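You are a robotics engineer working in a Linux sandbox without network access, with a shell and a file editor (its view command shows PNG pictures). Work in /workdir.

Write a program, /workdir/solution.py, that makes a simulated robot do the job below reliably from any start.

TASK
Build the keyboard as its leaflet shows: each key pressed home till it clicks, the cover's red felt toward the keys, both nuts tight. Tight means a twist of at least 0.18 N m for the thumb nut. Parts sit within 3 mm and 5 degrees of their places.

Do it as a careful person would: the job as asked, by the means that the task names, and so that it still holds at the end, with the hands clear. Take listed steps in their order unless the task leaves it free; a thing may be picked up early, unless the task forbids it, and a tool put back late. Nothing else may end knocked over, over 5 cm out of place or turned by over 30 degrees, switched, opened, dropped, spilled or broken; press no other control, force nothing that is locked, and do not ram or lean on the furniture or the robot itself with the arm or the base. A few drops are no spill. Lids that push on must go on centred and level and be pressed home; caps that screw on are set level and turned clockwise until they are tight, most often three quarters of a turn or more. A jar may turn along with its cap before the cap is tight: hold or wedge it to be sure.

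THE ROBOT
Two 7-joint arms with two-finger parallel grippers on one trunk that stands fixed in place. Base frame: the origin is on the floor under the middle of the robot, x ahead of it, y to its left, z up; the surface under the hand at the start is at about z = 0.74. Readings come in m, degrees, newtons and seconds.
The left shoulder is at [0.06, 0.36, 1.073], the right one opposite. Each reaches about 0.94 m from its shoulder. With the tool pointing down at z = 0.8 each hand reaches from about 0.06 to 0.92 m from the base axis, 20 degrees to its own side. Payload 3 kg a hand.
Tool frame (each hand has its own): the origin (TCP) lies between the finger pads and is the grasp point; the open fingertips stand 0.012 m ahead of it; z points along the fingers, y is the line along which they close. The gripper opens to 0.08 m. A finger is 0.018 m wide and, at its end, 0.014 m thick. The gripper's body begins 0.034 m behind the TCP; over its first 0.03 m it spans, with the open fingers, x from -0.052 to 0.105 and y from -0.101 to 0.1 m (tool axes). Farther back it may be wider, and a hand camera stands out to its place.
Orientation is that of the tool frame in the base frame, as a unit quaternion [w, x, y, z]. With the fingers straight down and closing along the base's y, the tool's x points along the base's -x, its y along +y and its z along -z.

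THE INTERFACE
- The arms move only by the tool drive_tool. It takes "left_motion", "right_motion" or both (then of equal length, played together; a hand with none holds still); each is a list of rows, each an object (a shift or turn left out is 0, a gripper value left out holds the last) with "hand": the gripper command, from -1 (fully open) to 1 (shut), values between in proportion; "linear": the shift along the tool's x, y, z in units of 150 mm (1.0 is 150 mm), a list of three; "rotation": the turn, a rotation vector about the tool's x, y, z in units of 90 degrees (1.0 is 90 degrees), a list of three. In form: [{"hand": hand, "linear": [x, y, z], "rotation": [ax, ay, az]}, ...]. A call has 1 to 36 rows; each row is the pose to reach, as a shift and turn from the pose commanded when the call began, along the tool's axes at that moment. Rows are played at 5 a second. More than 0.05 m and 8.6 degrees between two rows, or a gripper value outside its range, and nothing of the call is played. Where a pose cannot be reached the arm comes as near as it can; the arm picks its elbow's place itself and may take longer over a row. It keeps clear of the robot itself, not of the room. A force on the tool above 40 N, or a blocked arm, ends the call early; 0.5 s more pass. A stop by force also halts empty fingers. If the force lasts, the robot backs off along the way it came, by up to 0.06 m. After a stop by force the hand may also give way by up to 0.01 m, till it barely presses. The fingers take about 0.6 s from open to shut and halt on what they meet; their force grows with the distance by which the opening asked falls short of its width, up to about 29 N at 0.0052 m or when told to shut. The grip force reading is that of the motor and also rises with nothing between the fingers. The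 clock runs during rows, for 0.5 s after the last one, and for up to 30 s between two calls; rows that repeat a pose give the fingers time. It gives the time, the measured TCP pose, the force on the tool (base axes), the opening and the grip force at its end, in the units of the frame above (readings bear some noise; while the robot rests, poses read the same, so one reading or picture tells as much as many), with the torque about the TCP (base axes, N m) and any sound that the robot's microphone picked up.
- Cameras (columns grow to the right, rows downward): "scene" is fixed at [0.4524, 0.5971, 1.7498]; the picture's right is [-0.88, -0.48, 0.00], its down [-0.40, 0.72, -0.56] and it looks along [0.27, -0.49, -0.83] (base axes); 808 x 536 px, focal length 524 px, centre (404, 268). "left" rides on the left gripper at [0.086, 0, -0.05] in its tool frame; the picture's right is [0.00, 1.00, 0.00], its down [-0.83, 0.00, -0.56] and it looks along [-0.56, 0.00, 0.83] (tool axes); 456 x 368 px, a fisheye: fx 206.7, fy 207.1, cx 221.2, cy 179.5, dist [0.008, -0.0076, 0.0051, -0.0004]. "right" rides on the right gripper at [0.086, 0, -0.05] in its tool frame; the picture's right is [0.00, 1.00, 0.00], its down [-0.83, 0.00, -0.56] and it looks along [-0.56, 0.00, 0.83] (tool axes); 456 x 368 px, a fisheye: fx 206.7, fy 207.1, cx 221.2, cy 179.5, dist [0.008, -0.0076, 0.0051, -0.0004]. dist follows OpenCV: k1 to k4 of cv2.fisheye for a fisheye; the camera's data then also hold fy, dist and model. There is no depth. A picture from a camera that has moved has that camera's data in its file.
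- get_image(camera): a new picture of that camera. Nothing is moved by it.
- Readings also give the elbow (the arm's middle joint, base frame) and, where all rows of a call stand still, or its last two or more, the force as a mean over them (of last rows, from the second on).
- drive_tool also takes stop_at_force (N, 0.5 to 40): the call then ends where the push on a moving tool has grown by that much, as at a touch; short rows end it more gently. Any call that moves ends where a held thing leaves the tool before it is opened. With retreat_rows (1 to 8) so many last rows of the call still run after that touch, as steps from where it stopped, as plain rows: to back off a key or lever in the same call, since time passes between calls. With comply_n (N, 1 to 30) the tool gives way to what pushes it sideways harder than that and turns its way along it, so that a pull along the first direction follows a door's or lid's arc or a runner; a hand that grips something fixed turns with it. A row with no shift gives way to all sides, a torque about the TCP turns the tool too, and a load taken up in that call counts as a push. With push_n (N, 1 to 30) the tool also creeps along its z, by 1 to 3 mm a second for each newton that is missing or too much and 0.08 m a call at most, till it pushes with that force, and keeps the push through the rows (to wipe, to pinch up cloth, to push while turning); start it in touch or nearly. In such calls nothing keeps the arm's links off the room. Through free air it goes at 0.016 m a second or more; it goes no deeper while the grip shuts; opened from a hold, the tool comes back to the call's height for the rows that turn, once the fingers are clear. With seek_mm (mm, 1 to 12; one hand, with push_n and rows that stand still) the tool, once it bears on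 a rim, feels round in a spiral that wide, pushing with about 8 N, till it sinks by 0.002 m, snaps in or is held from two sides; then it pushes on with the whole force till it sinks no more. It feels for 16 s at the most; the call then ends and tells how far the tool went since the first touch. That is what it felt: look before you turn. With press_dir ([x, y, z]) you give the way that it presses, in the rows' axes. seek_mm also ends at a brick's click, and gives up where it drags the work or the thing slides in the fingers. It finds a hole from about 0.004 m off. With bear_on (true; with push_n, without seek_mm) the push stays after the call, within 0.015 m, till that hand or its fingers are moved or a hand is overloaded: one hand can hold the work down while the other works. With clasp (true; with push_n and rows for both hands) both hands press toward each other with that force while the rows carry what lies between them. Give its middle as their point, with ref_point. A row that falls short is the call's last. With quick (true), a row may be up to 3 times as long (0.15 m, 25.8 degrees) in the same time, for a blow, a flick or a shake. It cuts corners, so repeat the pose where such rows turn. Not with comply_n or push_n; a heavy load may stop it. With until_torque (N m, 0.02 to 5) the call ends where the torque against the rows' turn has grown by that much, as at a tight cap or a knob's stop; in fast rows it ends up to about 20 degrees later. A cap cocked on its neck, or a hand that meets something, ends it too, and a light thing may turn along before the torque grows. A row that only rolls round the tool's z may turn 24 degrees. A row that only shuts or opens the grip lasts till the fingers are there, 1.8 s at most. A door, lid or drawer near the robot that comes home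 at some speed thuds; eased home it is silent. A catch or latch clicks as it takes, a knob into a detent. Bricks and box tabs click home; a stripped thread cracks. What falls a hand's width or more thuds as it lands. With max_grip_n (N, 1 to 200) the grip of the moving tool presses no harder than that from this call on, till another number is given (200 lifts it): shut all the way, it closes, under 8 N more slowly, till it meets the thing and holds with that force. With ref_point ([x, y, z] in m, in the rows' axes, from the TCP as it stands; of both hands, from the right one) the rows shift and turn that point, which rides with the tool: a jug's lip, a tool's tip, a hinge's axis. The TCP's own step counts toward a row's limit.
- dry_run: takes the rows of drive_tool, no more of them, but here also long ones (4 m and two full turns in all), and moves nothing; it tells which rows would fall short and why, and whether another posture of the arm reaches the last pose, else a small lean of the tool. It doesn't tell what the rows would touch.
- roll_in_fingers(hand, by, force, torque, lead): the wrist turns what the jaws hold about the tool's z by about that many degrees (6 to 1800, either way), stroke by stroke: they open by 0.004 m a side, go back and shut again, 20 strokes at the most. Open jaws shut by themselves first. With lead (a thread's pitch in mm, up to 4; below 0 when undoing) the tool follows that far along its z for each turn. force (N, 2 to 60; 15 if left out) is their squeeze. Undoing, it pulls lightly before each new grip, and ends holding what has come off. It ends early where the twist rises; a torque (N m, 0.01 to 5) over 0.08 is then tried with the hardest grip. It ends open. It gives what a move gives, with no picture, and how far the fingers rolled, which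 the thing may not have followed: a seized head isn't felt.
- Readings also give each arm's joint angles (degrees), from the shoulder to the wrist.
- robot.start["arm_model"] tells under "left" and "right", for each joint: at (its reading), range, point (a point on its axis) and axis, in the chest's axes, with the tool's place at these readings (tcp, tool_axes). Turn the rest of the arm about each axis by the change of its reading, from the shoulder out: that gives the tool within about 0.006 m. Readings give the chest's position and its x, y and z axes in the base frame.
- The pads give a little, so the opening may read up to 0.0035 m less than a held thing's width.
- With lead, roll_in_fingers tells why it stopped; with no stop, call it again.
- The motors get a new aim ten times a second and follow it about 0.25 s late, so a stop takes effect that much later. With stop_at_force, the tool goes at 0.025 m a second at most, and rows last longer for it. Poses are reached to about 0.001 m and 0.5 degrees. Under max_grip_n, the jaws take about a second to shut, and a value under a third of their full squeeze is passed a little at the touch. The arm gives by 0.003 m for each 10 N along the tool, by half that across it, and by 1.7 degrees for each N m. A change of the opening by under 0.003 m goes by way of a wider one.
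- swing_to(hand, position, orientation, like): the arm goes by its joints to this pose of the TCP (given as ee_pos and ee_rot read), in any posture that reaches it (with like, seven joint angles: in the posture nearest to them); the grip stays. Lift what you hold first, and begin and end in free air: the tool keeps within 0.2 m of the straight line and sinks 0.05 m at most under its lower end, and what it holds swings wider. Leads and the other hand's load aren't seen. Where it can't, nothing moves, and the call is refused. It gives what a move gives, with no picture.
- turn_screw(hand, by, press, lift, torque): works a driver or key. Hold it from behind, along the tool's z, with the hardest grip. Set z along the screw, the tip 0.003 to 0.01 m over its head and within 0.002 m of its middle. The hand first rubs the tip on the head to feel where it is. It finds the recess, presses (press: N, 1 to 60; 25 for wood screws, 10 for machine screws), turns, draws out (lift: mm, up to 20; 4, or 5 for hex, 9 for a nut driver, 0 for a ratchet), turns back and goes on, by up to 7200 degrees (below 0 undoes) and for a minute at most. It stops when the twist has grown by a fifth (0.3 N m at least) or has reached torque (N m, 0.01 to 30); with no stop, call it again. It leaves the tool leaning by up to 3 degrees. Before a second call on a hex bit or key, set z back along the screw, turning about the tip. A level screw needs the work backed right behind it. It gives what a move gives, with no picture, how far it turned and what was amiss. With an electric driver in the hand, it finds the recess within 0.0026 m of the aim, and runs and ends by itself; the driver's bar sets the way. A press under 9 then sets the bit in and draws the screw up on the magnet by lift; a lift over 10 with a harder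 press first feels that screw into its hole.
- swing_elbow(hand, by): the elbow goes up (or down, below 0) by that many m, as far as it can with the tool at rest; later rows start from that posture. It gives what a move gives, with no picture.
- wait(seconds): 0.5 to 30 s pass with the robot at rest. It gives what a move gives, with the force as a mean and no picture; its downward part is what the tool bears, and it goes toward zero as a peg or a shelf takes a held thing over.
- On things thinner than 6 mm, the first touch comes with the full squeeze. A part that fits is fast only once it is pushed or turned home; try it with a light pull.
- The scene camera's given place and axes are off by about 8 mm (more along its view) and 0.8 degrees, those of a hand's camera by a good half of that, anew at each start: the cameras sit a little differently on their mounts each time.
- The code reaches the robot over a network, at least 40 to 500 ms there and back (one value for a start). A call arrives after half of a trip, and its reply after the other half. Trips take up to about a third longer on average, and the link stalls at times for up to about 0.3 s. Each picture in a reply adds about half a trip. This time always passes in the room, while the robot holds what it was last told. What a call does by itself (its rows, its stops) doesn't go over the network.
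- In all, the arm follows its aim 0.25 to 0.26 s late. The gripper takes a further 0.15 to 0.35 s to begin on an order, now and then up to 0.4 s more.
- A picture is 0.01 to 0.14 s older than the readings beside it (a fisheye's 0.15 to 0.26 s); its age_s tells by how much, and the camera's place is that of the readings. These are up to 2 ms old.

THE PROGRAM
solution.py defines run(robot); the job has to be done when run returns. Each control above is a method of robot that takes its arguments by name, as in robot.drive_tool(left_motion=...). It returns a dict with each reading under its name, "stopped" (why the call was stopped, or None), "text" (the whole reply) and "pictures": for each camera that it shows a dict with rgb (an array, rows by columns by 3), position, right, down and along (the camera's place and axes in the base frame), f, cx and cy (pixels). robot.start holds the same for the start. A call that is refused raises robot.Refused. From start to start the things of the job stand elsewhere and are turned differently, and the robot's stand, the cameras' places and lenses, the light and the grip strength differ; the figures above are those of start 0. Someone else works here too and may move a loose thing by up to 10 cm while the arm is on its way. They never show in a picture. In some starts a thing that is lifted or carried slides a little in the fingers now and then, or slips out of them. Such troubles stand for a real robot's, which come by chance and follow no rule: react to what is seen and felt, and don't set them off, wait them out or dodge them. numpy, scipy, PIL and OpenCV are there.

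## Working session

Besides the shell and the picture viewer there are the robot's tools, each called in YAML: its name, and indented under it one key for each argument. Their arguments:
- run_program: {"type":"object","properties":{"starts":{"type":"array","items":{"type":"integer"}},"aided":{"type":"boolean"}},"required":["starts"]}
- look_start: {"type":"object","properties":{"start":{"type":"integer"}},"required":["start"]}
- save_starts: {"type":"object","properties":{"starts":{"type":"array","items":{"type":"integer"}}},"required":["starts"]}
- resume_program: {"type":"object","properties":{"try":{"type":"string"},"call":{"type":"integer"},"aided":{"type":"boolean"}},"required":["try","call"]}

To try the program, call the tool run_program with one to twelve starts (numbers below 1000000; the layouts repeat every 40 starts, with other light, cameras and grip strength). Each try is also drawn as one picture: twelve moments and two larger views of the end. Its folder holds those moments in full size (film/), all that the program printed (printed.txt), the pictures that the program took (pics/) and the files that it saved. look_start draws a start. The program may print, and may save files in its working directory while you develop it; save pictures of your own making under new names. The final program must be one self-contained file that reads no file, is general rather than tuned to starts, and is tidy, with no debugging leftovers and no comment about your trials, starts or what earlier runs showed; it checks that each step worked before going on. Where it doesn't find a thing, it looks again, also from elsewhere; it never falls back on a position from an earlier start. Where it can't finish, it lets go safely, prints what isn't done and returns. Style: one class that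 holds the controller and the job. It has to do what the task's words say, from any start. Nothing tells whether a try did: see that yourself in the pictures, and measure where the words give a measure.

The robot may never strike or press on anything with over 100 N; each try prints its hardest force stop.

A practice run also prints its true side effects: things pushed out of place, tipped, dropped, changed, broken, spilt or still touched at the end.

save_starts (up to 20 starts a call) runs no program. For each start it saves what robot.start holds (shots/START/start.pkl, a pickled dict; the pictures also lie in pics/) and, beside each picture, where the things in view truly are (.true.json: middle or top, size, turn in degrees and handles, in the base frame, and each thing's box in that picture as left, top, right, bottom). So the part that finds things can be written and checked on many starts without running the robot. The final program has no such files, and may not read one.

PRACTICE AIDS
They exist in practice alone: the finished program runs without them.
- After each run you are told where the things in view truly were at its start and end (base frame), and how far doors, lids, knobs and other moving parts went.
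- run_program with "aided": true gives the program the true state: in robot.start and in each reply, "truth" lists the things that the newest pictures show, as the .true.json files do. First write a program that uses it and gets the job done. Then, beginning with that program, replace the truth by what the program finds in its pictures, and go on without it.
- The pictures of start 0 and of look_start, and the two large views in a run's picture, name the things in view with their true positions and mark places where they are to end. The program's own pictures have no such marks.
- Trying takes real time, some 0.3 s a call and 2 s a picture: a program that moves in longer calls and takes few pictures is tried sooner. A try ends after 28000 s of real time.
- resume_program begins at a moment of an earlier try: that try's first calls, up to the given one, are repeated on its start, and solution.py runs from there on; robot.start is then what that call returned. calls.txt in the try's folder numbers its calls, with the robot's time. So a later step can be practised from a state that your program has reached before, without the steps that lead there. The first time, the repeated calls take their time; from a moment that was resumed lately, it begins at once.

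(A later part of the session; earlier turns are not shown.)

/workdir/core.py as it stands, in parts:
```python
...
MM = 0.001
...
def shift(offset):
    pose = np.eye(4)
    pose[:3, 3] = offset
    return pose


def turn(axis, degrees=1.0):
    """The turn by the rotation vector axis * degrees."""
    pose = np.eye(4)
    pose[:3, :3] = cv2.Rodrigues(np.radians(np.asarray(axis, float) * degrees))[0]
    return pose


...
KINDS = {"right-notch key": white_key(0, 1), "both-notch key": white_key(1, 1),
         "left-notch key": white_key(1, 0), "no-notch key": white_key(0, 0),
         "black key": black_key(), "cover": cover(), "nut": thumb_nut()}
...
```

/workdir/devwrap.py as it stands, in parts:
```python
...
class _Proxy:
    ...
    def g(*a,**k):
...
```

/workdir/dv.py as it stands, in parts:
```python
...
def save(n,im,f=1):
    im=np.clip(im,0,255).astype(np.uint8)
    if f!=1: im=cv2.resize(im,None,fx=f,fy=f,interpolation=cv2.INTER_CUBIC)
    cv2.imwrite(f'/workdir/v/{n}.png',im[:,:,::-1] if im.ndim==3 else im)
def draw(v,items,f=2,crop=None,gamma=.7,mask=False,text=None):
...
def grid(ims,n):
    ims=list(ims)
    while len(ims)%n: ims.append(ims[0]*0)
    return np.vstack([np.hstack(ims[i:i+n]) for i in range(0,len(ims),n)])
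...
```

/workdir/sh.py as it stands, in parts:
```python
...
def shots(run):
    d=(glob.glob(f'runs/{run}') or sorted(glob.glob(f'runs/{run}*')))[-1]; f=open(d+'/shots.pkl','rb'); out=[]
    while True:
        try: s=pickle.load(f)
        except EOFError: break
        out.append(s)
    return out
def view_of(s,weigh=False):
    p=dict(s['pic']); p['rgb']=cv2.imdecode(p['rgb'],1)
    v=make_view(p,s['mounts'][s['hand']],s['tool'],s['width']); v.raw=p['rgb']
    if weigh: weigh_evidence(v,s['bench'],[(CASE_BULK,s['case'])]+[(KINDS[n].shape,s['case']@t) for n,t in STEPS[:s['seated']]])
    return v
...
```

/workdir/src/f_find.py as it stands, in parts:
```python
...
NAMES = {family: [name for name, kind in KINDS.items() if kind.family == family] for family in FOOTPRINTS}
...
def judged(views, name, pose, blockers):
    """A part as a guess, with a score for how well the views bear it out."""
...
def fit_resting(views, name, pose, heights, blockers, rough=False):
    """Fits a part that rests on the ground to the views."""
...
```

```bash
cd /workdir && grep -E "found" runs/019_start10/log.txt | head -24 | sed -E 's/ +/ /g' | cut -c1-170; W=200 ./lg 019_start10 80 420 | grep -v -E "recover|look_for_missing|inspect <|nudge <|hemmed" | head -60
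```

```text
 96.0 #80 found <cover [888.9 5.2 755.6 40.8 0.3 175.2] sc 0.65 b 0.49 in 0.67 ar 0.15 ld 0.02 riv | d [229.9 252.2 -1.4] yaw -95 tilt 26/0>
 96.0 #80 found <right-notch key [748.7 488.2 755.2 -4.7 7.2 124.2] sc 1.15 b 0.87 in 0.96 ar 0.00 ld 0.05 riv bo0.88 no0.97 le1.11 | d [0.7 0.2 0.2] yaw -0 tilt 7/7>
 96.0 #80 found <no-notch key [540.9 334.5 759. 0.2 -10. -13.7] sc 1.11 b 0.83 in 0.94 ar 0.01 ld 0.05 riv bo0.71 ri0.85 le0.81 | d [ 0.9 -0.5 0. ] yaw -1 tilt 10/10>
 96.0 #80 found <both-notch key [598.5 247.4 761.1 0. -0. -44.7] sc 1.05 b 0.84 in 0.71 ar 0.01 ld 0.05 riv no0.65 ri0.87 le0.83 | d [ 0.5 -0.6 0.1] yaw -1 tilt 0/0>
 96.0 #80 found <both-notch key [854.3 464.2 757.4 -6.8 6.3 87. ] sc 1.04 b 0.79 in 0.84 ar 0.00 ld 0.05 riv no0.80 le0.87 ri0.90 | d [ 0.3 -0.8 -0.6] yaw 0 tilt 8/8>
 96.0 #80 found <left-notch key [591.9 423.4 761. 0. 0. -41.1] sc 1.03 b 0.81 in 0.74 ar 0.00 ld 0.05 riv bo0.86 no0.88 ri0.98 | d [ 0.9 -0.6 0. ] yaw -0 tilt 0/0>
 96.0 #80 found <both-notch key [800.9 282.7 761. 0. -0. 1.6] sc 1.02 b 0.78 in 0.79 ar 0.00 ld 0.06 riv no0.63 ri0.84 le0.82 | d [ 0.9 -0.3 0. ] yaw -0 tilt 0/0>
 96.0 #80 found <right-notch key [584.5 124.4 761.1 0. -0. 117. ] sc 0.99 b 0.78 in 0.70 ar 0.00 ld 0.05 riv no0.81 bo0.74 le0.94 | d [ 0.5 -0.6 0.1] yaw -0 tilt 0/0>
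 96.0 #80 found <left-notch key [808.8 226.3 761.1 -0. -0. -3.4] sc 0.88 b 0.66 in 0.78 ar 0.04 ld 0.05 riv no0.74 bo0.77 ri0.83 | d [ 8.8 -0.7 0.1] yaw -0 tilt 0/0>
 96.0 #80 found <black key [593.5 -12.5 767. 0. 0. 44.8] sc 0.78 b 0.60 in 0.75 ar 0.13 ld 0.06 riv | d [ 0.5 -0.5 -0. ] yaw -0 tilt 0/0>
 96.0 #80 found <black key [ 597.2 -96.9 767. 0. -0. -136.9] sc 0.74 b 0.55 in 0.77 ar 0.13 ld 0.06 riv | d [ 0.2 -0.9 -0. ] yaw 0 tilt 0/0>
 96.0 #80 found <black key [ 788.3 -382.7 755. -0. -0. -172. ] sc 0.73 b 0.46 in 0.91 ar 0.01 ld 0.04 riv | d [ 0.3 0.3 -0. ] yaw -0 tilt 0/0>
 96.0 #80 found <black key [907.9 -53.6 745.9 69.4 69.2 69.2] sc 0.54 b 0.37 in 0.76 ar 0.21 ld 0.01 riv | d [ 27.9 7.4 -21.1] yaw 176 tilt 90/0>
 96.0 #80 found <black key [ 665.1 -227.8 757.9 -89.9 -3.7 3.6] sc 0.49 b 0.41 in 0.70 ar 0.40 ld 0.03 riv | d [ 68.1 -131.8 -9.1] yaw 142 tilt 90/0>
 96.0 #80 found <nut [ 555.7 -327.4 758.4 -0. -0. -0. ] sc 1.20 b 0.86 in 0.90 ar 0.12 ld 0.42 riv | d [ 0.7 -0.4 0.4] yaw 5 tilt 0/0>
 96.0 #80 found <nut [ 813.8 -316.5 758.4 0. -0. -0. ] sc 1.17 b 0.84 in 1.00 ar 0.26 ld 0.42 riv | d [ 0.8 -0.5 0.4] yaw 124 tilt 0/0>
 137.4 #89 found <cover [905.8 113.6 753.5 -0.1 13.6 -8.9] sc 0.36 b 0.30 in 0.40 ar 0.04 ld 0.02 riv | d [246.8 360.6 -3.5] yaw 76 tilt 14/0>
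 159.2 #105 found <cover [ 659.9 -244.6 757. 0. 0. -85.7] sc 0.97 b 0.76 in 0.68 ar 0.01 ld 0.08 riv | d [ 0.9 2.4 -0. ] yaw -1 tilt 0/0>
 209.7 #135 found <both-notch key [840.4 468.5 757.4 -6.9 5.5 82.5] sc 1.12 b 0.82 in 0.98 ar 0.00 ld 0.04 riv no0.72 le0.93 ri0.88 | d [ 0.4 -0.5 0.4] yaw -0 tilt 8/8>
 227.2 #144 found <black key [879.3 64.8 767. 0. 0. 82.6] sc 0.69 b 0.51 in 0.78 ar 0.19 ld 0.06 riv | d [ 0.3 -0.2 -0. ] yaw -0 tilt 0/0>
 256.7 #163 found <black key [858.1 67.3 757.8 -72.3 -64.4 64.4] sc 0.69 b 0.57 in 0.54 ar 0.11 ld 0.09 riv | d [-0.9 -0.7 -0.2] yaw -180 tilt 90/90>
 308.1 #188 found <black key [881.8 -57.9 767.5 -18.6 16.9 -85. ] sc 0.50 b 0.35 in 0.61 ar 0.11 ld 0.00 riv | d [1.8 3.1 0.5] yaw -0 tilt 23/0>
 369.1 #220 found <black key [849.9 -46. 757.8 -72.9 -63.3 63.3] sc 0.45 b 0.40 in 0.60 ar 0.42 ld 0.06 riv | d [ 0.9 -1. -0.2] yaw 179 tilt 90/90>
 424.2 #250 found <black key [880.1 -48.2 767. 0. -0. 92.7] sc 0.45 b 0.36 in 0.75 ar 0.45 ld 0.03 riv | d [ 0.1 12.8 -0. ] yaw 179 tilt 0/0>
 96.0 #80 make_room 
 145.9 #97 SETBACK in inspect: the cover is no longer where it was
 177.5 #115 inspect = None <both-notch key [853.5 464.6 757.1 -7.4 5.6 87] sc 1.05 b 0.75 in 0.98 ar 0.00 ld 0.05 riv no0.65 ri0.88 le0.82 | d [-0.5 -0.4 -0.9] yaw 0 tilt 8/8> cpu 3
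 177.5 #115 best_push = <push left [874.2 488.9 776.7] yaw -3 lean 31 op 80 way 177 len 0.03> 
 186.2 #118 confirm = [3.8 4.1 -5.8 0.3 -0.3 0] 
 194.8 #123  l 9 sf [859.3 492 778.7] yaw -3 lean 31 F [0.8, 0.3, -1.4] M 0.04 w 80.0 j5 23 STOP row 5 (left hand): force
 209.7 #135 inspect = None <both-notch key [840.4 468.5 757.4 -6.9 5.5 82.5] sc 1.12 b 0.82 in 0.98 ar 0.00 ld 0.04 riv no0.72 le0.93 ri0.88 | d [0.4 -0.5 0.4] yaw -0 tilt 8/8> cpu 6
 227.2 #144 inspect = None <black key [879.3 64.8 767 0 0 82.6] sc 0.69 b 0.51 in 0.78 ar 0.19 ld 0.06 riv | d [0.3 -0.2 0] yaw -0 tilt 0/0> cpu 4
 227.2 #144 best_push = <tip left [890.7 55.4 791.7] yaw 173 lean 43 op 0 way 173 len 0.045> 
 235.1 #147 confirm = [-0.3 -2.2 0.4 0 0 0.2] 
 256.7 #163 inspect = None <black key [858.1 67.3 757.8 -72.3 -64.4 64.4] sc 0.69 b 0.57 in 0.54 ar 0.11 ld 0.09 riv | d [-0.9 -0.7 -0.2] yaw -180 tilt 90/90> cpu 6
 256.7 #163 best_push = <push left [864.9 122.6 773.7] yaw -7 lean 24 op 0 way -97 len 0.14> 
 277.1 #168 confirm = [-0.4 3.2 0.3 0 0 -0.2] 
 308.1 #188 inspect = None <black key [852.7 11.4 757.7 -72.3 -64.3 64.3] sc 0.53 b 0.44 in 0.49 ar 0.17 ld 0.09 riv | d [-1.3 0.4 -0.3] yaw -180 tilt 90/90> cpu 7
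 308.1 #188 best_push = <push left [864.3 106.4 773.6] yaw -7 lean 24 op 80 way -97 len 0.09> 
 330.1 #194 confirm = [0.2 4.5 0.4 0 0 -0.3] 
 369.1 #220 inspect = None <black key [849.9 -46 757.8 -72.9 -63.3 63.3] sc 0.45 b 0.40 in 0.60 ar 0.42 ld 0.06 riv | d [0.9 -1 -0.2] yaw 179 tilt 90/90> cpu 13
 369.1 #220 best_push = <push right [857.4 -93.5 773.7] yaw -21 lean 24 op 80 way 172 len 0.018000000000000002> 
 391.7 #226 confirm = [-0.1 -12.8 0.3 0 0 0.8] 
 395.3 #228  r 16 sf [853.3 -94.1 793.9] yaw -21 lean 24 F [0.6, -0.6, 0.0] M 0.01 w 79.9 j5 -19 STOP row 9 (right hand): force
 424.2 #250 inspect = None <black key [849.8 -46.2 757.8 -72.6 -63.8 63.8] sc 0.47 b 0.40 in 0.64 ar 0.41 ld 0.06 riv | d [0.8 -1.2 -0.2] yaw 180 tilt 90/90> cpu 15
 424.2 #250 best_push = <push right [857.8 -93.5 773.7] yaw -20 lean 24 op 80 way 173 len 0.018000000000000002> 
 448.2 #256 confirm = [0.2 -7.8 0.2 0 0 0.5] 
 452.7 #259  r 16 sf [854.8 -93.2 794.7] yaw -20 lean 24 F [0.2, -0.1, 0.0] M 0.01 w 79.9 j5 -16 STOP row 8 (right hand): force
 475.8 #278 inspect = None <black key [850 -46.3 757.8 -72.5 -64 64] sc 0.46 b 0.39 in 0.64 ar 0.41 ld 0.05 riv | d [1 -1.3 -0.2] yaw 180 tilt 90/90> cpu 13
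 475.8 #278 best_push = <push right [858.3 -93.6 773.7] yaw -20 lean 24 op 80 way 173 len 0.018000000000000002> 
 498.9 #284 confirm = [0.2 -1.2 0.1 0 0 0.1] 
 502.5 #286  r 16 sf [854 -93.1 794.1] yaw -20 lean 24 F [-0.3, -0.7, 0.1] M 0.02 w 79.8 j5 -10 STOP row 9 (right hand): force
 524.9 #305 inspect = None <black key [849.9 -46.3 757.8 -72.5 -64 64] sc 0.48 b 0.41 in 0.64 ar 0.41 ld 0.08 riv | d [0.9 -1.3 -0.2] yaw 180 tilt 90/90> cpu 11
 524.9 #305 best_push = <push right [858.2 -93.6 773.7] yaw -20 lean 24 op 80 way 173 len 0.018000000000000002> 
 546.4 #311 confirm = [0.2 -1.3 0 0 0 0.1] 
 550.8 #314  r 16 sf [854.5 -95.3 794.6] yaw -20 lean 24 F [0.3, 0.0, -0.1] M 0.04 w 79.9 j5 -4 STOP row 9 (right hand): force
 574.0 #333 inspect = None <black key [849.8 -46.1 757.8 -72.6 -63.9 63.8] sc 0.47 b 0.40 in 0.65 ar 0.41 ld 0.08 riv | d [0.8 -1.1 -0.2] yaw 180 tilt 90/90> cpu 13
 574.0 #333 best_push = <push right [857.9 -93.5 773.7] yaw -20 lean 24 op 80 way 173 len 0.018000000000000002> 
 596.9 #339 confirm = [0.1 -0.9 0.1 0 0 0.1] 
 600.6 #341  r 16 sf [854.5 -94.3 794.3] yaw -20 lean 24 F [-0.2, 0.7, -0.2] M 0.04 w 79.9 j5 -1 STOP row 9 (right hand): force
 624.6 #360 inspect = None <black key [849.9 -46.3 757.8 -72.5 -64 64] sc 0.47 b 0.40 in 0.64 ar 0.41 ld 0.07 riv | d [0.9 -1.3 -0.2] yaw 180 tilt 90/90> cpu 13
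 624.6 #360 best_push = <push right [858.1 -93.6 773.7] yaw -20 lean 24 op 80 way 173 len 0.018000000000000002> 
 647.6 #366 confirm = [0.5 -1 0 0 0 0.1] 
 652.1 #369  r 16 sf [854.8 -94.1 794.3] yaw -20 lean 24 F [0.0, 0.0, 1.1] M -0.03 w 79.9 j5 1 STOP row 9 (right hand): force
 675.2 #388 inspect = None <black key [849.9 -46.2 757.8 -72.6 -63.9 63.9] sc 0.47 b 0.40 in 0.64 ar 0.40 ld 0.07 riv | d [0.9 -1.2 -0.2] yaw 180 tilt 90/90> cpu 11
 675.2 #388 best_push = <push right [858.1 -93.5 773.7] yaw -20 lean 24 op 80 way 173 len 0.018000000000000002> 
 696.1 #394 confirm = [0.1 -2.3 -0.1 0 0 0.2] 
 701.6 #398  r 16 sf [855.5 -93.7 794.5] yaw -20 lean 24 F [0.2, 0.3, 0.2] M 0.03 w 79.9 j5 4 STOP row 9 (right hand): force
 725.4 #417 inspect = None <black key [849.9 -46.3 757.8 -72.5 -64 64] sc 0.47 b 0.40 in 0.64 ar 0.41 ld 0.07 riv | d [0.9 -1.3 -0.2] yaw 180 tilt 90/90> cpu 13
 725.4 #417 best_push = <push right [858.1 -93.6 773.7] yaw -20 lean 24 op 80 way 173 len 0.018000000000000002> 
```

```bash
cd /workdir && cat src/f_find.py src/d_view.py; cat sh.py dv.py u9.py
```

```text
# ---------------------------------------------------------------- finding the loose parts

# Seen from above: each family's length, least and greatest width (mm), and the ways it can lie.
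FOOTPRINTS = {"cover": (186, 42, 58), "white": (116, 12, 30), "black": (72, 12, 38), "nut": (17, 14, 32)}
LYING = {"cover": [turn(Z, 90)],
         "white": [np.eye(4), turn(X, 90), turn(X, -90)],
         "black": [np.eye(4), turn(X, 90), turn(X, -90)],
         "nut": [np.eye(4), turn(X, 180), turn(Y, 90)]}
SURE = {"cover": 0.5, "white": 0.6, "black": 0.42, "nut": 0.7}    # share of the edges that a true fit bears out
NAMES = {family: [name for name, kind in KINDS.items() if kind.family == family] for family in FOOTPRINTS}


def ramp(values, low, high):
    return np.clip((values - low) / (high - low), 0, 1)


def plain_colour(colours, mask):
    """The colour that a plain surface has all over a picture, whatever lies on it."""
    size, colours, mask = mask.shape[::-1], colours[::2, ::2], mask[::2, ::2]
    u, v = np.mgrid[-1:1:mask.shape[0] * 1j, -1:1:mask.shape[1] * 1j]
    terms = np.dstack([1 + 0 * u, u, v, u * u, u * v, v * v])
    plain = np.median(colours[mask], axis=0) + 0 * colours
    for tolerance in (0.4, 0.25, 0.15, 0.1):
        weighted = terms[mask].T * np.exp(-(abs(colours - plain)[mask].max(axis=1) / tolerance) ** 2)
        plain = plain + terms @ np.linalg.solve(weighted @ terms[mask] + 0.3 * np.eye(6), weighted @ (colours - plain)[mask])
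    for blur, tolerance in ((10, 0.14), (6, 0.1), (4, 0.08)):
        weight = mask * np.exp(-(abs(colours - plain).max(axis=2) / tolerance) ** 4)
        total = cv2.GaussianBlur((colours - plain) * weight[..., None], (0, 0), blur)
        plain = plain + total / (cv2.GaussianBlur(weight, (0, 0), blur)[..., None] + 0.03)
    return cv2.resize(plain.astype(np.float32), size)


def weigh_evidence(view, case, built):
    """Adds to a view the maps of where it shows something light, dark or shiny on the board or the table."""
    colours = np.log(view.rgb[::2, ::2] + 6)
    eye, directions = carry(inverse(case), view.pose[:3, 3]), view.rays.reshape(-1, 3) @ case[:3, :3]
    top, foot = (eye + directions * (case[2, 3] - height + eye[2]) / np.maximum(-directions[:, 2:], 0.05)
                 for height in (BOARD_Z, TABLE_Z))
    usable = (directions[:, 2] < -0.25) & ~hides(STAND, eye, foot, 3 * MM)
    for axis, (low, high) in enumerate(TABLE_TOP):
        usable &= (foot[:, axis] > low) & (foot[:, axis] < high)
    usable = usable.reshape(view.free.shape) & (view.free > 0.5)
    for shape, pose in built:
        usable &= ~silhouette(view, shape, pose, 2.5 * MM)
    board = usable & (distance_to(BOARD, top - 5 * MM * Z) < -1.5 * MM).reshape(usable.shape)
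    table = usable & ~hides(BOARD, eye, foot, 2 * MM).reshape(usable.shape)
    light, dark, shiny, view.known = np.zeros((4, *usable.shape), np.float32)
    if board.sum() > 200:
        lighter = (colours - plain_colour(colours, board)).mean(axis=2)
        light += board * ramp(lighter, 0.06, 0.22)
        dark += board * ramp(lighter, -0.15, -0.75)
        detail = abs(lighter - cv2.GaussianBlur(lighter, (0, 0), 1))
        shiny += ndimage.binary_erosion(board, iterations=3) * ramp(detail, 0.025, 0.06)
        view.known += board
    if table.sum() > 200:
        change = colours - plain_colour(colours, table)
        paler, lighter = change @ np.array([0.5, -1, 0.5], np.float32), change.mean(axis=2)
        other = np.maximum(ramp(paler, 0.04, 0.11), ramp(abs(lighter + 0.1), 0.5, 0.7))
        light += table * other * ramp(lighter, 0.1, 0.35)
        dark += table * other * ramp(lighter, 0.45, 0.25)
        shiny += table * other
        view.known += table
    shiny = cv2.morphologyEx(np.maximum(light, shiny), cv2.MORPH_CLOSE, cv2.getStructuringElement(cv2.MORPH_ELLIPSE, (5, 5))) * view.known
    view.evidence = {"light": light, "dark": dark, "shiny": shiny}


def settle(kind, pose, heights, spans=(0.25, 0.12, 0.03, 0.006), bias=np.zeros(3)):
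    """The pose in which a part comes to rest when let down; bias shifts its centre of mass."""
    tilts = np.array(list(itertools.product(np.linspace(-1, 1, 13), repeat=2)))
    for span in spans:
        middle, points = carry(pose, kind.middle) + bias, carry(pose, kind.shape.points)
        lifts = (height_at(heights, points) - points[:, 2] - span * tilts @ (points - middle)[:, :2].T).max(axis=1)
        best = np.argmin(lifts + span * MM * np.linalg.norm(tilts, axis=1))
        tip = turn(np.degrees(span * np.cross([*tilts[best], 0], Z)))
        pose = shift(middle + lifts[best] * Z) @ tip @ shift(-middle) @ pose
    return pose


def resting_poses(kind, pose, heights):
    """How a part may rest at a place: near the board's edge it may lie level or tipped."""
    poses = [settle(kind, pose, heights)]
    if np.ptp(height_at(heights, carry(pose, 1.2 * kind.shape.points))) > 2 * MM:
        for way in (X, -X, Y, -Y):
            other = settle(kind, pose, heights, bias=min(8 * MM, kind.size.max() / 8) * way)
            if all(gap(other, known)[1] > 3 for known in poses):
                poses.append(other)
    return poses


def nearest_views(views, point, count=3):
    """The views that show a point best."""
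    def worth(view):
        offset = view.pose[:3, 3] - point
        around = point + drum(0, 0, 25, [0], sides=8)
        return sample_half(view.free, project(view, around)).mean() ** 2 * offset[2] / (offset @ offset)
    worths = np.array([worth(view) for view in views])
    return [views[i] for i in np.argsort(-worths)[:count] if worths[i] > 0.45 * worths.max()]


def filling(views, kind, pose):
    """How much of a part's outline the views show filled with its shade, and how much of its surroundings."""
    sums = np.full((2, 2), [0, 1e-6])
    for view in views:
        inside = silhouette(view, kind.shape, pose)
        around = ndimage.binary_dilation(inside, iterations=4) & ~ndimage.binary_dilation(inside)
        sums += [((view.evidence[kind.shade] * view.known)[mask].sum(), view.known[mask].sum()) for mask in (inside, around)]
    return sums[:, 0] / sums[:, 1]


def hole_darkness(views, kind, pose):
    """How much darker than their surroundings the holes look that a part should show."""
    found = [0.0]
    for view, (place, normal) in itertools.product(views, kind.holes):
        eye = carry(inverse(pose), view.pose[:3, 3])
        if unit(eye - place) @ normal > 0.4:
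            pixels = project(view, carry(pose, place + np.array([drum(0, 0, r, [0], sides=8) for r in (1, 4.2)])))
            if sample_half(view.free, pixels).min() > 0.9:
                middle, around = np.median(np.log(sample(view.rgb, pixels).mean(axis=2) + 6), axis=1)
                found.append(np.clip(around - middle, -0.1, 0.5))
    return sum(found) / max(len(found) - 1, 1)


def judged(views, name, pose, blockers):
    """A part as a guess, with a score for how well the views bear it out."""
    kind = KINDS[name]
    borne, length = support(views, kind.shape, pose, blockers)
    inside, around = filling(views, kind, pose)
    holes = hole_darkness(views, kind, pose)
    score = borne + 0.3 * (inside - around) + (0.4 * (holes - 0.12) if holes else 0)
    if name == "nut":
        # A nut's hub shows only faintly, so here each edge counts that is borne out at all.
        outline = sum(0.1 * view.focal[0] / gap(view.pose, pose)[0] for view in views)
        score += (borne - 0.35) * (length / outline - 1)
    return Record(name=name, pose=pose, borne=borne, length=length, inside=inside, around=around, score=score)


def fit_resting(views, name, pose, heights, blockers, rough=False):
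    """Fits a part that rests on the ground to the views."""
    kind = KINDS[name]
    if rough:
        pose = fit(views, kind.shape, pose, (15, 15, 0.3, 0.3, 0.3, 10), (9, 6, 4), blockers, boundary(kind.shade))
        pose = settle(kind, pose, heights, (0.05, 0.01))
    level = min(angle(Z, way * axis) for axis in pose[:3, :3].T for way in (1, -1)) < 1.5
    slack = (4, 4, 0.3, 0.3, 0.3, 4) if level else (4, 4, 1, 2, 2, 4)
    return fit(views, kind.shape, pose, slack, (4, 3, 2, 1.5), blockers)


def variants(name, pose):
    """The parts and poses that have much the same outline as the given one."""
    family = KINDS[name].family
    axes = {"white": [X], "black": [X, Y, Z], "cover": [Z]}.get(family, [])
    return [(other, pose @ turn(axis, 180)) for other in NAMES[family] for axis in [0 * X] + axes]


def unlike(guess, other):
    """Whether two guesses disagree on what a part is or on which way round it lies."""
    axes = [2] if guess.name in ("nut", "no-notch key") else [0, 2]
    return guess.name != other.name or any(angle(guess.pose[:3, i], other.pose[:3, i]) > 45 for i in axes)


def leaning_nuts(views, place, heights, blockers):
    """Guesses for a nut that stands on its rim or leans on something."""
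    shape, guesses = KINDS["nut"].shape, []
    for tilt, yaw in itertools.product((25, 55, 90, 125, 155), range(0, 360, 30)):
        pose = shift(place) @ turn(Z, yaw) @ turn(Y, tilt)
        pose[2, 3] += height_at(heights, place) - carry(pose, shape.corners)[:, 2].min()
        pose = fit(views, shape, pose, (6, 6, 3, 15, 15, 15), (8, 6, 4, 3, 2, 1.5))
        guesses.append(judged(views, "nut", pose, blockers))
        points = carry(pose, shape.points)
        ground = height_at(heights, pose[:3, 3] + 1.2 * (points - pose[:3, 3]))
        can_stand = np.ptp(ground) > 2 * MM or abs(pose[2, 2]) < 0.2
        guesses[-1].score -= (0.08 if can_stand else 0.3) + ramp(abs((points[:, 2] - height_at(heights, points)).min()), MM, 15 * MM)
    return guesses


def identify(views, family, place, yaw, heights, blockers, expected=None):
    """The part of a family that best explains what the views show at a place, with its rivals by name."""
    guesses, name = [], NAMES[family][1 % len(NAMES[family])]
    if expected:
        guesses.append(judged(views, expected.name, fit_resting(views, expected.name, expected.pose, heights, blockers), blockers))
    for rest, flip in itertools.product(LYING[family], (0, 90, 180, 270) if family == "nut" else (0, 180)):
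        if not flip or family in ("white", "black") or abs(rest[2, 2]) < 0.5:
            for pose in resting_poses(KINDS[name], shift(place) @ turn(Z, yaw + flip) @ rest, heights):
                guesses.append(judged(views, name, fit_resting(views, name, pose, heights, blockers, rough=True), blockers))
    if family == "nut" and expected:
        guesses += leaning_nuts(views, place, heights, blockers)
    leaders = []
    for guess in sorted(guesses, key=lambda guess: -guess.score):
        if len(leaders) < 3 and all(gap(guess.pose, other.pose)[1] > 4 for other in leaders):
            leaders.append(guess)
    for leader in leaders:
        for name, pose in variants(leader.name, leader.pose):
            if leader.score > leaders[0].score - 0.25 and family != "nut":
                pose = settle(KINDS[name], pose, heights, (0.03, 0.006))
                guesses.append(judged(views, name, fit_resting(views, name, pose, heights, blockers), blockers))
    guesses.sort(key=lambda guess: guess.score)
    best = guesses[-1]
    lead = best.score - max([guess.score for guess in guesses if unlike(guess, best)], default=0)
    return Record(**vars(best), lead=lead, rivals={guess.name: guess for guess in guesses}, inspected=False, perched=False)


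def credible(part):
    return part.borne > 0.3 and part.inside - part.around > 0.15 and part.length > 60


def has_gone(views, part):
    """Whether the views plainly show that a part is not where it was."""
    kind = KINDS[part.name]
    plain = [view for view in views if np.linalg.norm(view.pose[:3, 3] - part.pose[:3, 3]) < 0.28
             and sample_half(view.known, project(view, carry(part.pose, kind.shape.points))).mean() > 0.6]
    return (bool(plain) and filling(plain, kind, part.pose)[0] < 0.5 * part.inside
            and support(plain, kind.shape, part.pose)[0] < 0.25)


def fit_held(view, name, held):
    """Where a gripped part sits in the tool frame, and whether it slid or swung between the pads."""
    shape, axes, before = KINDS[name].shape, view.tool[:3, :3], view.tool @ held
    firm = fit([view], shape, before, (1.5, 0.5, 0.4, 0.5, 0.6, 0.3), (5, 4, 3, 2, 1.5), axes=axes)
    found = [(support([view], shape, firm)[0] + (0.2 if name == "black key" else 0.07), firm)]
    slide = held[:3, 0] * [1, 0, 1] if abs(held[1, 0]) < 0.5 else X
    for distance, swing in itertools.product((0, 3, -3, 7, -7, 12, -12), (0, 6, -6)):
        start = view.tool @ shift(distance * MM * slide) @ turn(Y, swing) @ held
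        pose = fit([view], shape, start, (3, 0.5, 2, 0.5, 3, 0.4), (5, 4, 3, 2, 1.5), axes=axes)
        distance, degrees = gap(pose, before)
        found.append((support([view], shape, pose)[0] - distance / 0.4 - degrees / 400, pose))
    pose = max(found, key=lambda each: each[0])[1]
    return inverse(view.tool) @ pose, bool(np.greater(gap(pose, before), (2 * MM, 2)).any())


def evidence_from_above(views, shade, points):
    """What the views together say about points just over the ground; near views count most."""
    total, weights = 0, 1
    for view in views:
        pixels = project(view, points) / 2
        offsets = view.pose[:3, 3] - points
        weight = (offsets[..., 2] / np.sum(offsets ** 2, axis=-1)) ** 4
        weights = weights + weight * sample(view.known, pixels)
        total = total + weight * sample(view.unexplained[shade], pixels)
    return (total / weights).astype(np.float32)


def likely_places(seen, family):
    """Yields the cells (2 mm) of a plan that look like a part's middle, with its heading and likeness."""
    length, inner, outer = FOOTPRINTS[family]
    x, y, _ = (plan_grid(np.zeros(3), *[(length / 2 + 16) * MM] * 2, 2 * MM) / MM).transpose(2, 0, 1)
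    yaws, scores = np.arange(0, 180, 180 if family == "nut" else 6), []
    for yaw in np.radians(yaws):
        along, across = abs(x * np.cos(yaw) + y * np.sin(yaw)), abs(y * np.cos(yaw) - x * np.sin(yaw))
        inside = (along < length / 2) & (across < inner / 2)
        around = (along < length / 2 + 14) & (across < outer / 2 + 8) & ((along > length / 2 + 6) | (across > outer / 2))
        scores.append(cv2.filter2D(seen, -1, (inside / inside.sum() - 0.7 * around / around.sum()).astype(np.float32)))
    best = np.max(scores, axis=0)
    rows, columns = np.nonzero((best == ndimage.maximum_filter(best, 9)) & (best > 0.18))
    for row, column in sorted(zip(rows, columns), key=lambda cell: -best[cell]):
        yield row, column, yaws[np.argmax([score[row, column] for score in scores])], best[row, column]


def explain(views, part):
    """Takes a known part out of what the views leave unexplained."""
    for view in views:
        covered = silhouette(view, KINDS[part.name].shape, part.pose, 4 * MM)
        for evidence in view.unexplained.values():
            evidence[covered] = 0


def search(views, grid, heights, built, known, wanted):
< truncated lines 267-325 >
...cal[..., 1]) + 1e-12
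    theta = np.minimum(np.arctan2(radius, local[..., 2]), 1.6)
    return local[..., :2] * (theta * stretch(view, theta) / radius)[..., None] * view.focal + view.centre


def rays(view, pixels):
    flat = (pixels - view.centre) / view.focal
    radius = np.linalg.norm(flat, axis=-1, keepdims=True) + 1e-12
    theta = radius / stretch(view, radius / stretch(view, radius))
    return np.concatenate([flat * np.sin(theta) / radius, np.cos(theta)], -1) @ view.pose[:3, :3].T


def silhouette(view, shape, pose, margin=0.0):
    """The pixels (on a map of half the picture's size) that a solid, grown by margin, covers."""
    mask = np.zeros(view.rays.shape[:2], bool)
    outline = project(view, carry(pose, np.vstack([shape.points, shape.corners])))[:, ::-1] / 2
    more = 3 + max(margin, 0) / MM
    (top, left), (bottom, right) = (np.maximum(end, 0).astype(int) for end in (outline.min(axis=0) - more, outline.max(axis=0) + more))
    directions = view.rays[top:bottom, left:right] @ pose[:3, :3]
    eye = carry(inverse(pose), view.pose[:3, 3])
    mask[top:bottom, left:right] = hides(shape, eye, eye + directions.reshape(-1, 3), margin).reshape(directions.shape[:2])
    return mask


def sample(image, pixels):
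    """An image's values at pixels given as rows x columns x 2; zero outside it."""
    return cv2.remap(image, pixels.astype(np.float32), None, cv2.INTER_LINEAR)


def sample_half(image, pixels):
    """The same for a map of half the picture's size, at pixels in an array of any shape."""
    flat = pixels.reshape(len(pixels), -1, 2) / 2
    return sample(image, flat).reshape(pixels.shape[:-1]) if pixels.size else np.zeros(0)


def visible_edges(view, shape, pose, blockers=(), rim_only=False):
    """The points on a solid's edges that a view shows, with their ways across the edge."""
    eye = carry(inverse(pose), view.pose[:3, 3])
    facing = np.einsum("nfi,ni->nf", shape.faces, shape.points - eye) < 0
    rim = facing[:, 0] != facing[:, 1]
    chosen = np.flatnonzero(rim if rim_only else rim | (facing[:, 0] & shape.sharp))
    chosen = chosen[sample_half(view.free, project(view, carry(pose, shape.points[chosen]))) > 0.9]
    local = shape.points[chosen]
    across = np.cross(unit(local - eye), shape.along[chosen])
    seen_length = shape.length[chosen] * np.linalg.norm(across, axis=1)
    outward = np.sum(across * shape.faces[chosen].sum(axis=1), axis=1) >= 0
    across = unit(across) * np.where(outward, 1, -1)[:, None]
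    keep = ~hides(shape, eye, local)
    if rim_only:
        keep &= ~hides(shape, eye, eye + 2 * (local + 0.5 * MM * across - eye))
    points = carry(pose, local)
    for other, where in blockers:
        back = inverse(where)
        keep &= ~hides(other, carry(back, view.pose[:3, 3]), carry(back, points), 0.8 * MM)
    if hasattr(shape, "mirrors"):
        # A polished face that mirrors the ground cannot be told from it.
        sight, faces = unit(local - eye)[:, None], shape.faces[chosen]
        mirrored = sight - 2 * np.sum(sight * faces, axis=2, keepdims=True) * faces
        seen_length *= np.where((facing[chosen] & (mirrored @ pose[2, :3] > 0)).any(axis=1), 1, 0.1)
    pixel = np.linalg.norm(local - eye, axis=1) / view.focal[0]
    return Record(points=points[keep], across=across[keep] @ pose[:3, :3].T, pixel=pixel[keep],
                  along=shape.along[chosen][keep] @ pose[:3, :3].T,
                  weight=np.minimum(seen_length / pixel, 4)[keep])


def lines_across(view, edges, offsets, aside=0.0):
    """Pixels on short lines across the edges; offsets and aside are in pixels."""
    middle = edges.points + aside * edges.pixel[:, None] * edges.along
    start = project(view, middle)
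    step = project(view, middle + edges.pixel[:, None] * edges.across) - start
    return start[:, None] + offsets[:, None] * step[:, None]


def contrast(view, edges, reach):
    """How strong an edge (0 to 1) the picture has at offsets of up to reach pixels."""
    offsets = np.arange(-reach - 0.75, reach + 0.76, 0.25)
    colours = sum(sample(view.rgb, lines_across(view, edges, offsets, aside))
                  for aside in (-1.2, 0, 1.2)) / 3
    slope = np.linalg.norm(colours[:, 6:] - colours[:, :-6], axis=2)
    level = colours.mean(axis=(1, 2))[:, None]
    return offsets[3:-3], slope / (slope + 4 + 0.08 * level)


def boundary(shade):
    """A measure like contrast, for where the evidence of a part of this shade ends."""
    def measure(view, edges, reach):
        offsets = np.arange(-reach - 4, reach + 4.1)
        sums = np.cumsum(sample_half(view.evidence[shade], lines_across(view, edges, offsets)), axis=1)
        step = (2 * sums[:, 4:-4] - sums[:, :-8] - sums[:, 8:]) / 8
        return offsets[4:-4] + 0.5, np.maximum(step, 0)
    return measure


def moved(pose, step, axes):
    """The pose, shifted and turned about its origin by a step (m, degrees) in the given axes."""
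    return shift(axes @ step[:3]) @ spun(pose, turn(axes @ step[3:]))


def fit(views, shape, pose, slack, reaches, blockers=(), measure=contrast, axes=np.eye(3), prior=None):
    """Moves a solid till its edges lie on those in the pictures.

    slack is how far it may lie from the prior pose, along (mm) and about (degrees) the axes.
    reaches gives for each round how many pixels far an edge is looked for.
    """
    prior = pose if prior is None else prior
    stiffness = np.diag(1 / (np.array(slack) * [MM, MM, MM, 1, 1, 1]) ** 2)
    for reach in reaches:
        rows, misses, weights = [np.zeros((0, 6))], [[]], [[]]
        for view in views:
            edges = visible_edges(view, shape, pose, blockers, rim_only=measure is not contrast)
            if len(edges.points):
                offsets, strength = measure(view, edges, reach)
                peaks = strength * (strength == ndimage.maximum_filter1d(strength, 3))
                peaks[:, [0, -1]] = 0
                best = np.argmax(peaks * np.exp(-0.5 * (offsets / reach) ** 2), axis=1)
                lever = np.radians(np.cross(edges.points - pose[:3, 3], edges.across))
                rows.append(np.hstack([edges.across @ axes, lever @ axes]) / edges.pixel[:, None])
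                misses.append(offsets[best])
                weights.append(edges.weight * peaks[np.arange(len(best)), best] ** 2)
        rows, misses, weights = map(np.concatenate, (rows, misses, weights))
        pull = np.concatenate([(prior[:3, 3] - pose[:3, 3]) @ axes, turn_of(prior @ inverse(pose)) @ axes])
        step = np.zeros(6)
        for spread in reach * np.array([1, 0.5, 0.3, 0.3]):
            weighted = rows.T * (0.15 * weights / (1 + ((rows @ step - misses) / spread) ** 2) ** 2)
            step = np.linalg.solve(weighted @ rows + stiffness, weighted @ misses + stiffness @ pull)
        pose = moved(pose, step, axes)
    return pose


def support(views, shape, pose, blockers=(), unforeseen=False):
    """The share of a solid's visible edges that the pictures bear out, and their length in pixels.

    With unforeseen, edges that other things explain do not count.
    """
    borne, length = 0.0, 1e-6
    for view in views:
        edges = visible_edges(view, shape, pose, blockers)
        if len(edges.points):
            offsets, strength = contrast(view, edges, 2)
            near = strength[:, abs(offsets) <= 0.75].max(axis=1)
            counts = sample(view.unforeseen, project(view, edges.points)[None])[0] if unforeseen else 1
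            borne += edges.weight @ (counts * near * (near >= 0.97 * strength.max(axis=1)))
            length += edges.weight @ (0.4 + 0.6 * counts * np.ones(len(near)))
    return borne / length, length
import pickle,glob,cv2,numpy as np
from dv import *
def shots(run):
    d=(glob.glob(f'runs/{run}') or sorted(glob.glob(f'runs/{run}*')))[-1]; f=open(d+'/shots.pkl','rb'); out=[]
    while True:
        try: s=pickle.load(f)
        except EOFError: break
        out.append(s)
    return out
def view_of(s,weigh=False):
    p=dict(s['pic']); p['rgb']=cv2.imdecode(p['rgb'],1)
    v=make_view(p,s['mounts'][s['hand']],s['tool'],s['width']); v.raw=p['rgb']
    if weigh: weigh_evidence(v,s['bench'],[(CASE_BULK,s['case'])]+[(KINDS[n].shape,s['case']@t) for n,t in STEPS[:s['seated']]])
    return v
FAM={'white':'white piano key','black':'black piano key','cover':'hinge cover','nut':'thumb nut'}
def held_truth(s):
    h=s['held']; c=(s['tool']@h.gripped)[:3,3]
    return min([t for t in s['truth'] if t['name']==FAM[KINDS[h.name].family]],key=lambda t:np.linalg.norm(t['centre']-c))
def holds(run):
    out=[]
    for s in shots(run):
        if s['held'] and 'sight_load' in s['stack']+['sight_load']:
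            if 'pick' in s['stack']: out.append([])
            out[-1].append(s)
    return out
from core import *
import pickle,json,glob,time,sys
np.set_printoptions(precision=2,suppress=True,linewidth=160)
def tool_of(st,h):
    q=st[h+'_ee_rot']; T=shift(st[h+'_ee_pos']); T[:3,:3]=Rotation.from_quat([*q[1:],q[0]]).as_matrix(); return T
def mount_of(d): return shift(d[:3])@turn(np.degrees(d[3:6]))
def mk(s,mount=None):
    h,st,pic=s[:3]; v=make_view(pic,np.eye(4) if mount is None else mount[h],tool_of(st,h),st[h+'_width']); v.hand=h; v.truth=s[3]; v.tag=s[4]; return v
def load(run):
    S=pickle.load(open(f'/workdir/runs/{run}/shots.pkl','rb')); return S
def save(n,im,f=1):
    im=np.clip(im,0,255).astype(np.uint8)
    if f!=1: im=cv2.resize(im,None,fx=f,fy=f,interpolation=cv2.INTER_CUBIC)
    cv2.imwrite(f'/workdir/v/{n}.png',im[:,:,::-1] if im.ndim==3 else im)
def draw(v,items,f=2,crop=None,gamma=.7,mask=False,text=None):
    im=255*(np.clip(v.rgb,0,255)/255)**gamma
    if mask: im=im*(0.6+0.4*cv2.resize(v.free,im.shape[1::-1]))[...,None]
    im=np.clip(cv2.resize(im,None,fx=f,fy=f,interpolation=cv2.INTER_CUBIC),0,255).astype(np.uint8)
    for k,(shape,pose,*bl) in enumerate(items):
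        e=visible_edges(v,shape,pose,*bl)
        for u in project(v,e.points)*f+(f-1)/2: cv2.circle(im,(int(round(u[0])),int(round(u[1]))),1 if f>2 else 0,[(255,0,0),(0,255,255),(255,255,0),(255,0,255)][k%4],-1)
    if crop is not None:
        c,r=crop; u=(project(v,c)*f).astype(int); r=int(r*f); u=np.clip(u,0,np.array(im.shape[1::-1])); im=cv2.copyMakeBorder(im,r,r,r,r,0)[u[1]:u[1]+2*r,u[0]:u[0]+2*r].copy()
    if text: cv2.putText(im,text,(3,14),0,.45,(255,255,0))
    return im
def grid(ims,n):
    ims=list(ims)
    while len(ims)%n: ims.append(ims[0]*0)
    return np.vstack([np.hstack(ims[i:i+n]) for i in range(0,len(ims),n)])
def pv(T): return np.round(np.r_[T[:3,3]*1000,turn_of(T)],2)
def edge_report(shape,pairs,minlen=3):
    """pairs: (view,pose,blockers); least-squares displacement of each straight model edge"""
    key=lambda p,a:(tuple(np.round(np.abs(a),2)),tuple(np.round((p-a*(p@a))*1000,1)))
    acc={}
    for v,pose,*bl in pairs:
        e=visible_edges(v,shape,pose,*bl)
        if not len(e.points): continue
        off,s=contrast(v,e,2.5); b=s.argmax(1); P=carry(inverse(pose),e.points); A=e.along@pose[:3,:3]; M=e.across@pose[:3,:3]
        for i in range(len(P)):
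            if 0<b[i]<len(off)-1: acc.setdefault(key(P[i],A[i]),[]).append((*M[i],off[b[i]]*e.pixel[i],s[i,b[i]]**2/e.pixel[i]**2,e.pixel[i],s[i,b[i]]))
    for k,r in sorted(acc.items()):
        r=np.array(r)
        if len(r)<minlen: continue
        x=np.zeros(3)
        for _ in range(6):
            w=r[:,4]/(1+((r[:,:3]@x-r[:,3])/r[:,5]/.6)**2); H=(r[:,:3].T*w)@r[:,:3]; x=np.linalg.solve(H+np.eye(3)*w.sum()*.01,(r[:,:3].T*w)@r[:,3])
        print(np.array(k[0]),np.array(k[1]),'->',np.round(x*1000,2),len(r),'%.2f'%r[:,6].mean())
D0,_=pickle.load(open('/workdir/cal0.pkl','rb')); M0={h:mount_of(D0[h]) for h in D0}
def tpose(t):
    return shift(t['centre'])@turn(Z,t['yaw']+90)
LAY=pickle.load(open('/workdir/layouts.pkl','rb'))
def calib(S,n,tags=('case','base'),quiet=False):
    V=[mk(s) for s in S if s[4] in tags]; C=shift([*(LAY[n%40][0]-[.0142,.0213]),CASE_Z]); sight=[]
    for v in V:
        s,T=sight_case(v,C)
        if not quiet: print('  ',v.hand,'%.2f'%s,pv(inverse(C)@T))
        if s>.4: sight.append((v.hand,v.given,inverse(v.pose)@T))
    C,M=solve_mounts(sight,C)
    if not quiet:
        print(n,pv(C),{h:pv(M[h]) for h in M})
        print('   resid',np.array([pv(inverse(C)@g@M[h]@k) for h,g,k in sight]))
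    return C,M
def face_report(shape,pairs,keyf=None,sig=1.0,slack=(5,5,5,1,1,1),minw=5,reach=2.5):
    """joint LS of face offsets and per-view poses. pairs: (view,pose,[blockers])"""
    idx={}; rows=[]
    for vi,(v,pose,*bl) in enumerate(pairs):
        e=visible_edges(v,shape,pose,*bl)
        if not len(e.points): continue
        off,s=contrast(v,e,reach); pk=s*(s==ndimage.maximum_filter1d(s,3)); pk[:,[0,-1]]=0; b=(pk*np.exp(-.5*(off/reach)**2)).argmax(1)
        P=carry(inverse(pose),e.points); Mv=e.across@pose[:3,:3]
        src=np.argmin(np.linalg.norm(shape.points[None]-P[:,None],axis=2),1)
        for i in range(len(P)):
            n1,n2=shape.faces[src[i]]
            if n1@n2>.9999: n2=np.cross(n1,shape.along[src[i]]); n2=n2*np.sign(n2@[1,.9,.8]); pr='p'
            else: pr=''
            B=np.linalg.pinv(np.array([n1,n2])); c=Mv[i]@B; ent=[]
            for n,cc in zip((n1,n2),c):
                k=keyf(P[i],n) if keyf else None
                if k is None: k=pr+str((np.round(n,2)+0).tolist())+' %.1f'%(n@P[i]*1000)
                ent.append((idx.setdefault(k,len(idx)),cc))
            rows.append((vi,ent,np.r_[Mv[i],np.radians(np.cross(P[i],Mv[i]))*1000],e.pixel[i]*1000,off[b[i]],e.weight[i]*pk[i,b[i]]**2))
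    K=len(idx); N=K+6*len(pairs); A=np.zeros((len(rows),N)); y=np.array([r[4] for r in rows]); w0=np.array([r[5] for r in rows])
    for j,(vi,ent,J,px,_,_) in enumerate(rows):
        for k,c in ent: A[j,k]+=c/px
        A[j,K+6*vi:K+6*vi+6]=J/px
    Pr=np.diag(np.r_[np.full(K,1/sig**2),np.tile(1/np.array(slack,float)**2,len(pairs))]); x=np.zeros(N)
    for sp in (2,1,.7,.6,.5,.5):
        w=.15*w0/(1+((A@x-y)/sp)**2)**2; H=(A.T*w)@A; x=np.linalg.solve(H+Pr,(A.T*w)@y)
    for k,i in sorted(idx.items()):
        if H[i,i]>minw: print(f'{k}: {x[i]:+.2f} ({H[i,i]:.0f})',end=' | ')
    print('\nmean pose step',x[K:].reshape(-1,6).mean(0))
def ground_of(C):
    B=assembled([(BOARD,C)])
    return lambda p: np.maximum(top_of(B,p.reshape(-1,3)),TABLE_Z).reshape(p.shape[:-1])
from sh import *
# u9.py run#call[:x,y,z] ... crop around truth of black nearest to point
ims=[];cache={}
for a in sys.argv[1:]:
    r,rest=a.split('#'); n,p=rest.split(':'); p=np.array([*map(float,p.split(','))])/1000
    if r not in cache: cache[r]=shots(r)
    s=max([s for s in cache[r] if s['n']<=int(n)],key=lambda s:s['n']); v=view_of(s)
    t=min(s['truth'],key=lambda t:np.linalg.norm(t['centre'][:2]-p[:2]))
    print(a,s['n'],{k:x for k,x in t.items() if k in('name','centre','yaw','tilt','size')})
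    ims.append(draw(v,[],f=3,gamma=.55,crop=(np.array(t['centre']),65),text=f"{r[-2:]}#{s['n']}"))
save('a',grid(ims,3))
```

```bash
cd /workdir && sed -n 262,295p src/f_find.py; sed -n 1,30p src/d_view.py; cat > w1.py <<'E'
from sh import *
import sys
# w1.py run#call:x,y,z,rx,ry,rz:name ...
S=shots('019_start10')
ims=[]
for n in (556,561,565):
    s=max([s for s in S if s['n']<=n],key=lambda s:s['n']); v=view_of(s,True)
    P=shift(np.array([808.4,227.2,761.3])*MM)@turn(Z,-3.2); Q=shift(-8.4*MM*X)@P
    K=KINDS['left-notch key']
    ims.append(draw(v,[(K.shape,P)],f=3,crop=(P[:3,3],90),text=str(s['n'])))
    for nm in NAMES['white']:
        print(s['n'],nm,[ '%.2f %.2f %.2f'%(g.score,g.borne,g.inside) for g in (judged([v],nm,fit_resting([v],nm,T,None,[]),[]) for T in (P,Q))])
for n in (215,220,250):
    s=max([s for s in S if s['n']<=n],key=lambda s:s['n']); v=view_of(s,True)
    ims.append(draw(v,[(KINDS[p.name].shape,p.pose) for p in s['loose'] if p.name=='black key'],f=3,gamma=.55,crop=(np.array([.87,-.05,.76]),90),text=str(s['n'])))
save('a',grid(ims,3))
E
python3 w1.py
```

```text
        for evidence in view.unexplained.values():
            evidence[covered] = 0


def search(views, grid, heights, built, known, wanted):
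    """Looks over a plan grid for parts besides the known ones; wanted gives how many of each family."""
    found = []
    grid[..., 2] = height_at(heights, grid) + 8 * MM
    for view in views:
        view.unexplained = {shade: evidence.copy() for shade, evidence in view.evidence.items()}
    for part in known:
        explain(views, part)
    for family, count in wanted.items():
        earlier = len(found)
        shade, (length, _, _), tries = KINDS[NAMES[family][0]].shade, FOOTPRINTS[family], count + 3
        places = likely_places(evidence_from_above(views, shade, grid), family) if count > 0 else ()
        for row, column, yaw, likeness in places:
            near = nearest_views(views, grid[row, column])
            line = grid[row, column] + np.outer(np.linspace(-0.45, 0.45, 15) * length * MM, turn(Z, yaw)[:3, 0])
            if not count or not tries or evidence_from_above(near, shade, line[None]).mean() < 0.7 * likeness:
                continue
            blockers = built + [(KINDS[part.name].shape, part.pose) for part in known + found
                                if gap(part.pose, shift(grid[row, column]))[0] < 0.15]
            part, tries = identify(near, family, grid[row, column], yaw, heights, blockers), tries - 1
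            if credible(part):
                found.append(part)
                explain(views, part)
                count -= part.borne > 0.5
        found[earlier:] = sorted(found[earlier:], key=lambda part: -part.score)[:wanted[family]]
    return found


# ---------------------------------------------------------------- pictures and model fitting

def camera_pose(picture):
    """A camera's pose as the robot gives it."""
    left, _, right = np.linalg.svd(np.array([picture[k] for k in ("right", "down", "along")]).T)
    pose = shift(picture["position"])
    pose[:3, :3] = left @ right
    return pose


def make_view(picture, mount, tool, opening):
    """A hand camera's picture, with the mask of the pixels that the hand itself leaves free."""
    view = Record(rgb=cv2.GaussianBlur(picture["rgb"].astype(np.float32), (0, 0), 0.6),
                  focal=np.array([picture["f"], picture["fy"]]), dist=np.array(picture["dist"]),
                  centre=np.array([picture["cx"], picture["cy"]]), tool=tool,
                  given=camera_pose(picture), pose=camera_pose(picture) @ mount)
    rows, columns = view.rgb.shape[:2]
    pixels = np.dstack(np.meshgrid(np.arange(0, columns, 2), np.arange(0, rows, 2)))
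    view.rays = rays(view, pixels).astype(np.float32)
    free = ~silhouette(view, hand_in_view(round(opening / MM)), tool, 1.5 * MM)
    free &= np.linalg.norm(pixels - view.centre, axis=2) < 0.48 * columns
    view.free = ndimage.binary_erosion(free).astype(np.float32)
    return view


def stretch(view, theta):
    return 1 + sum(k * theta ** (2 * i + 2) for i, k in enumerate(view.dist))


def project(view, points):
540 right-notch key ['0.53 0.40 0.46', '0.66 0.52 0.45']
540 both-notch key ['0.65 0.52 0.47', '0.73 0.59 0.45']
540 left-notch key ['0.78 0.65 0.42', '0.85 0.73 0.42']
540 no-notch key ['0.64 0.52 0.41', '0.72 0.60 0.41']
561 right-notch key ['0.49 0.39 0.63', '0.60 0.48 0.67']
561 both-notch key ['0.67 0.50 0.81', '0.82 0.63 0.85']
561 left-notch key ['0.88 0.66 0.82', '1.07 0.81 0.86']
561 no-notch key ['0.62 0.43 0.70', '0.73 0.50 0.74']
565 right-notch key ['0.62 0.44 0.86', '0.70 0.50 0.86']
565 both-notch key ['0.80 0.59 0.98', '0.92 0.68 0.99']
565 left-notch key ['1.04 0.77 0.97', '1.18 0.88 0.99']
565 no-notch key ['0.87 0.62 0.87', '0.97 0.70 0.88']
```

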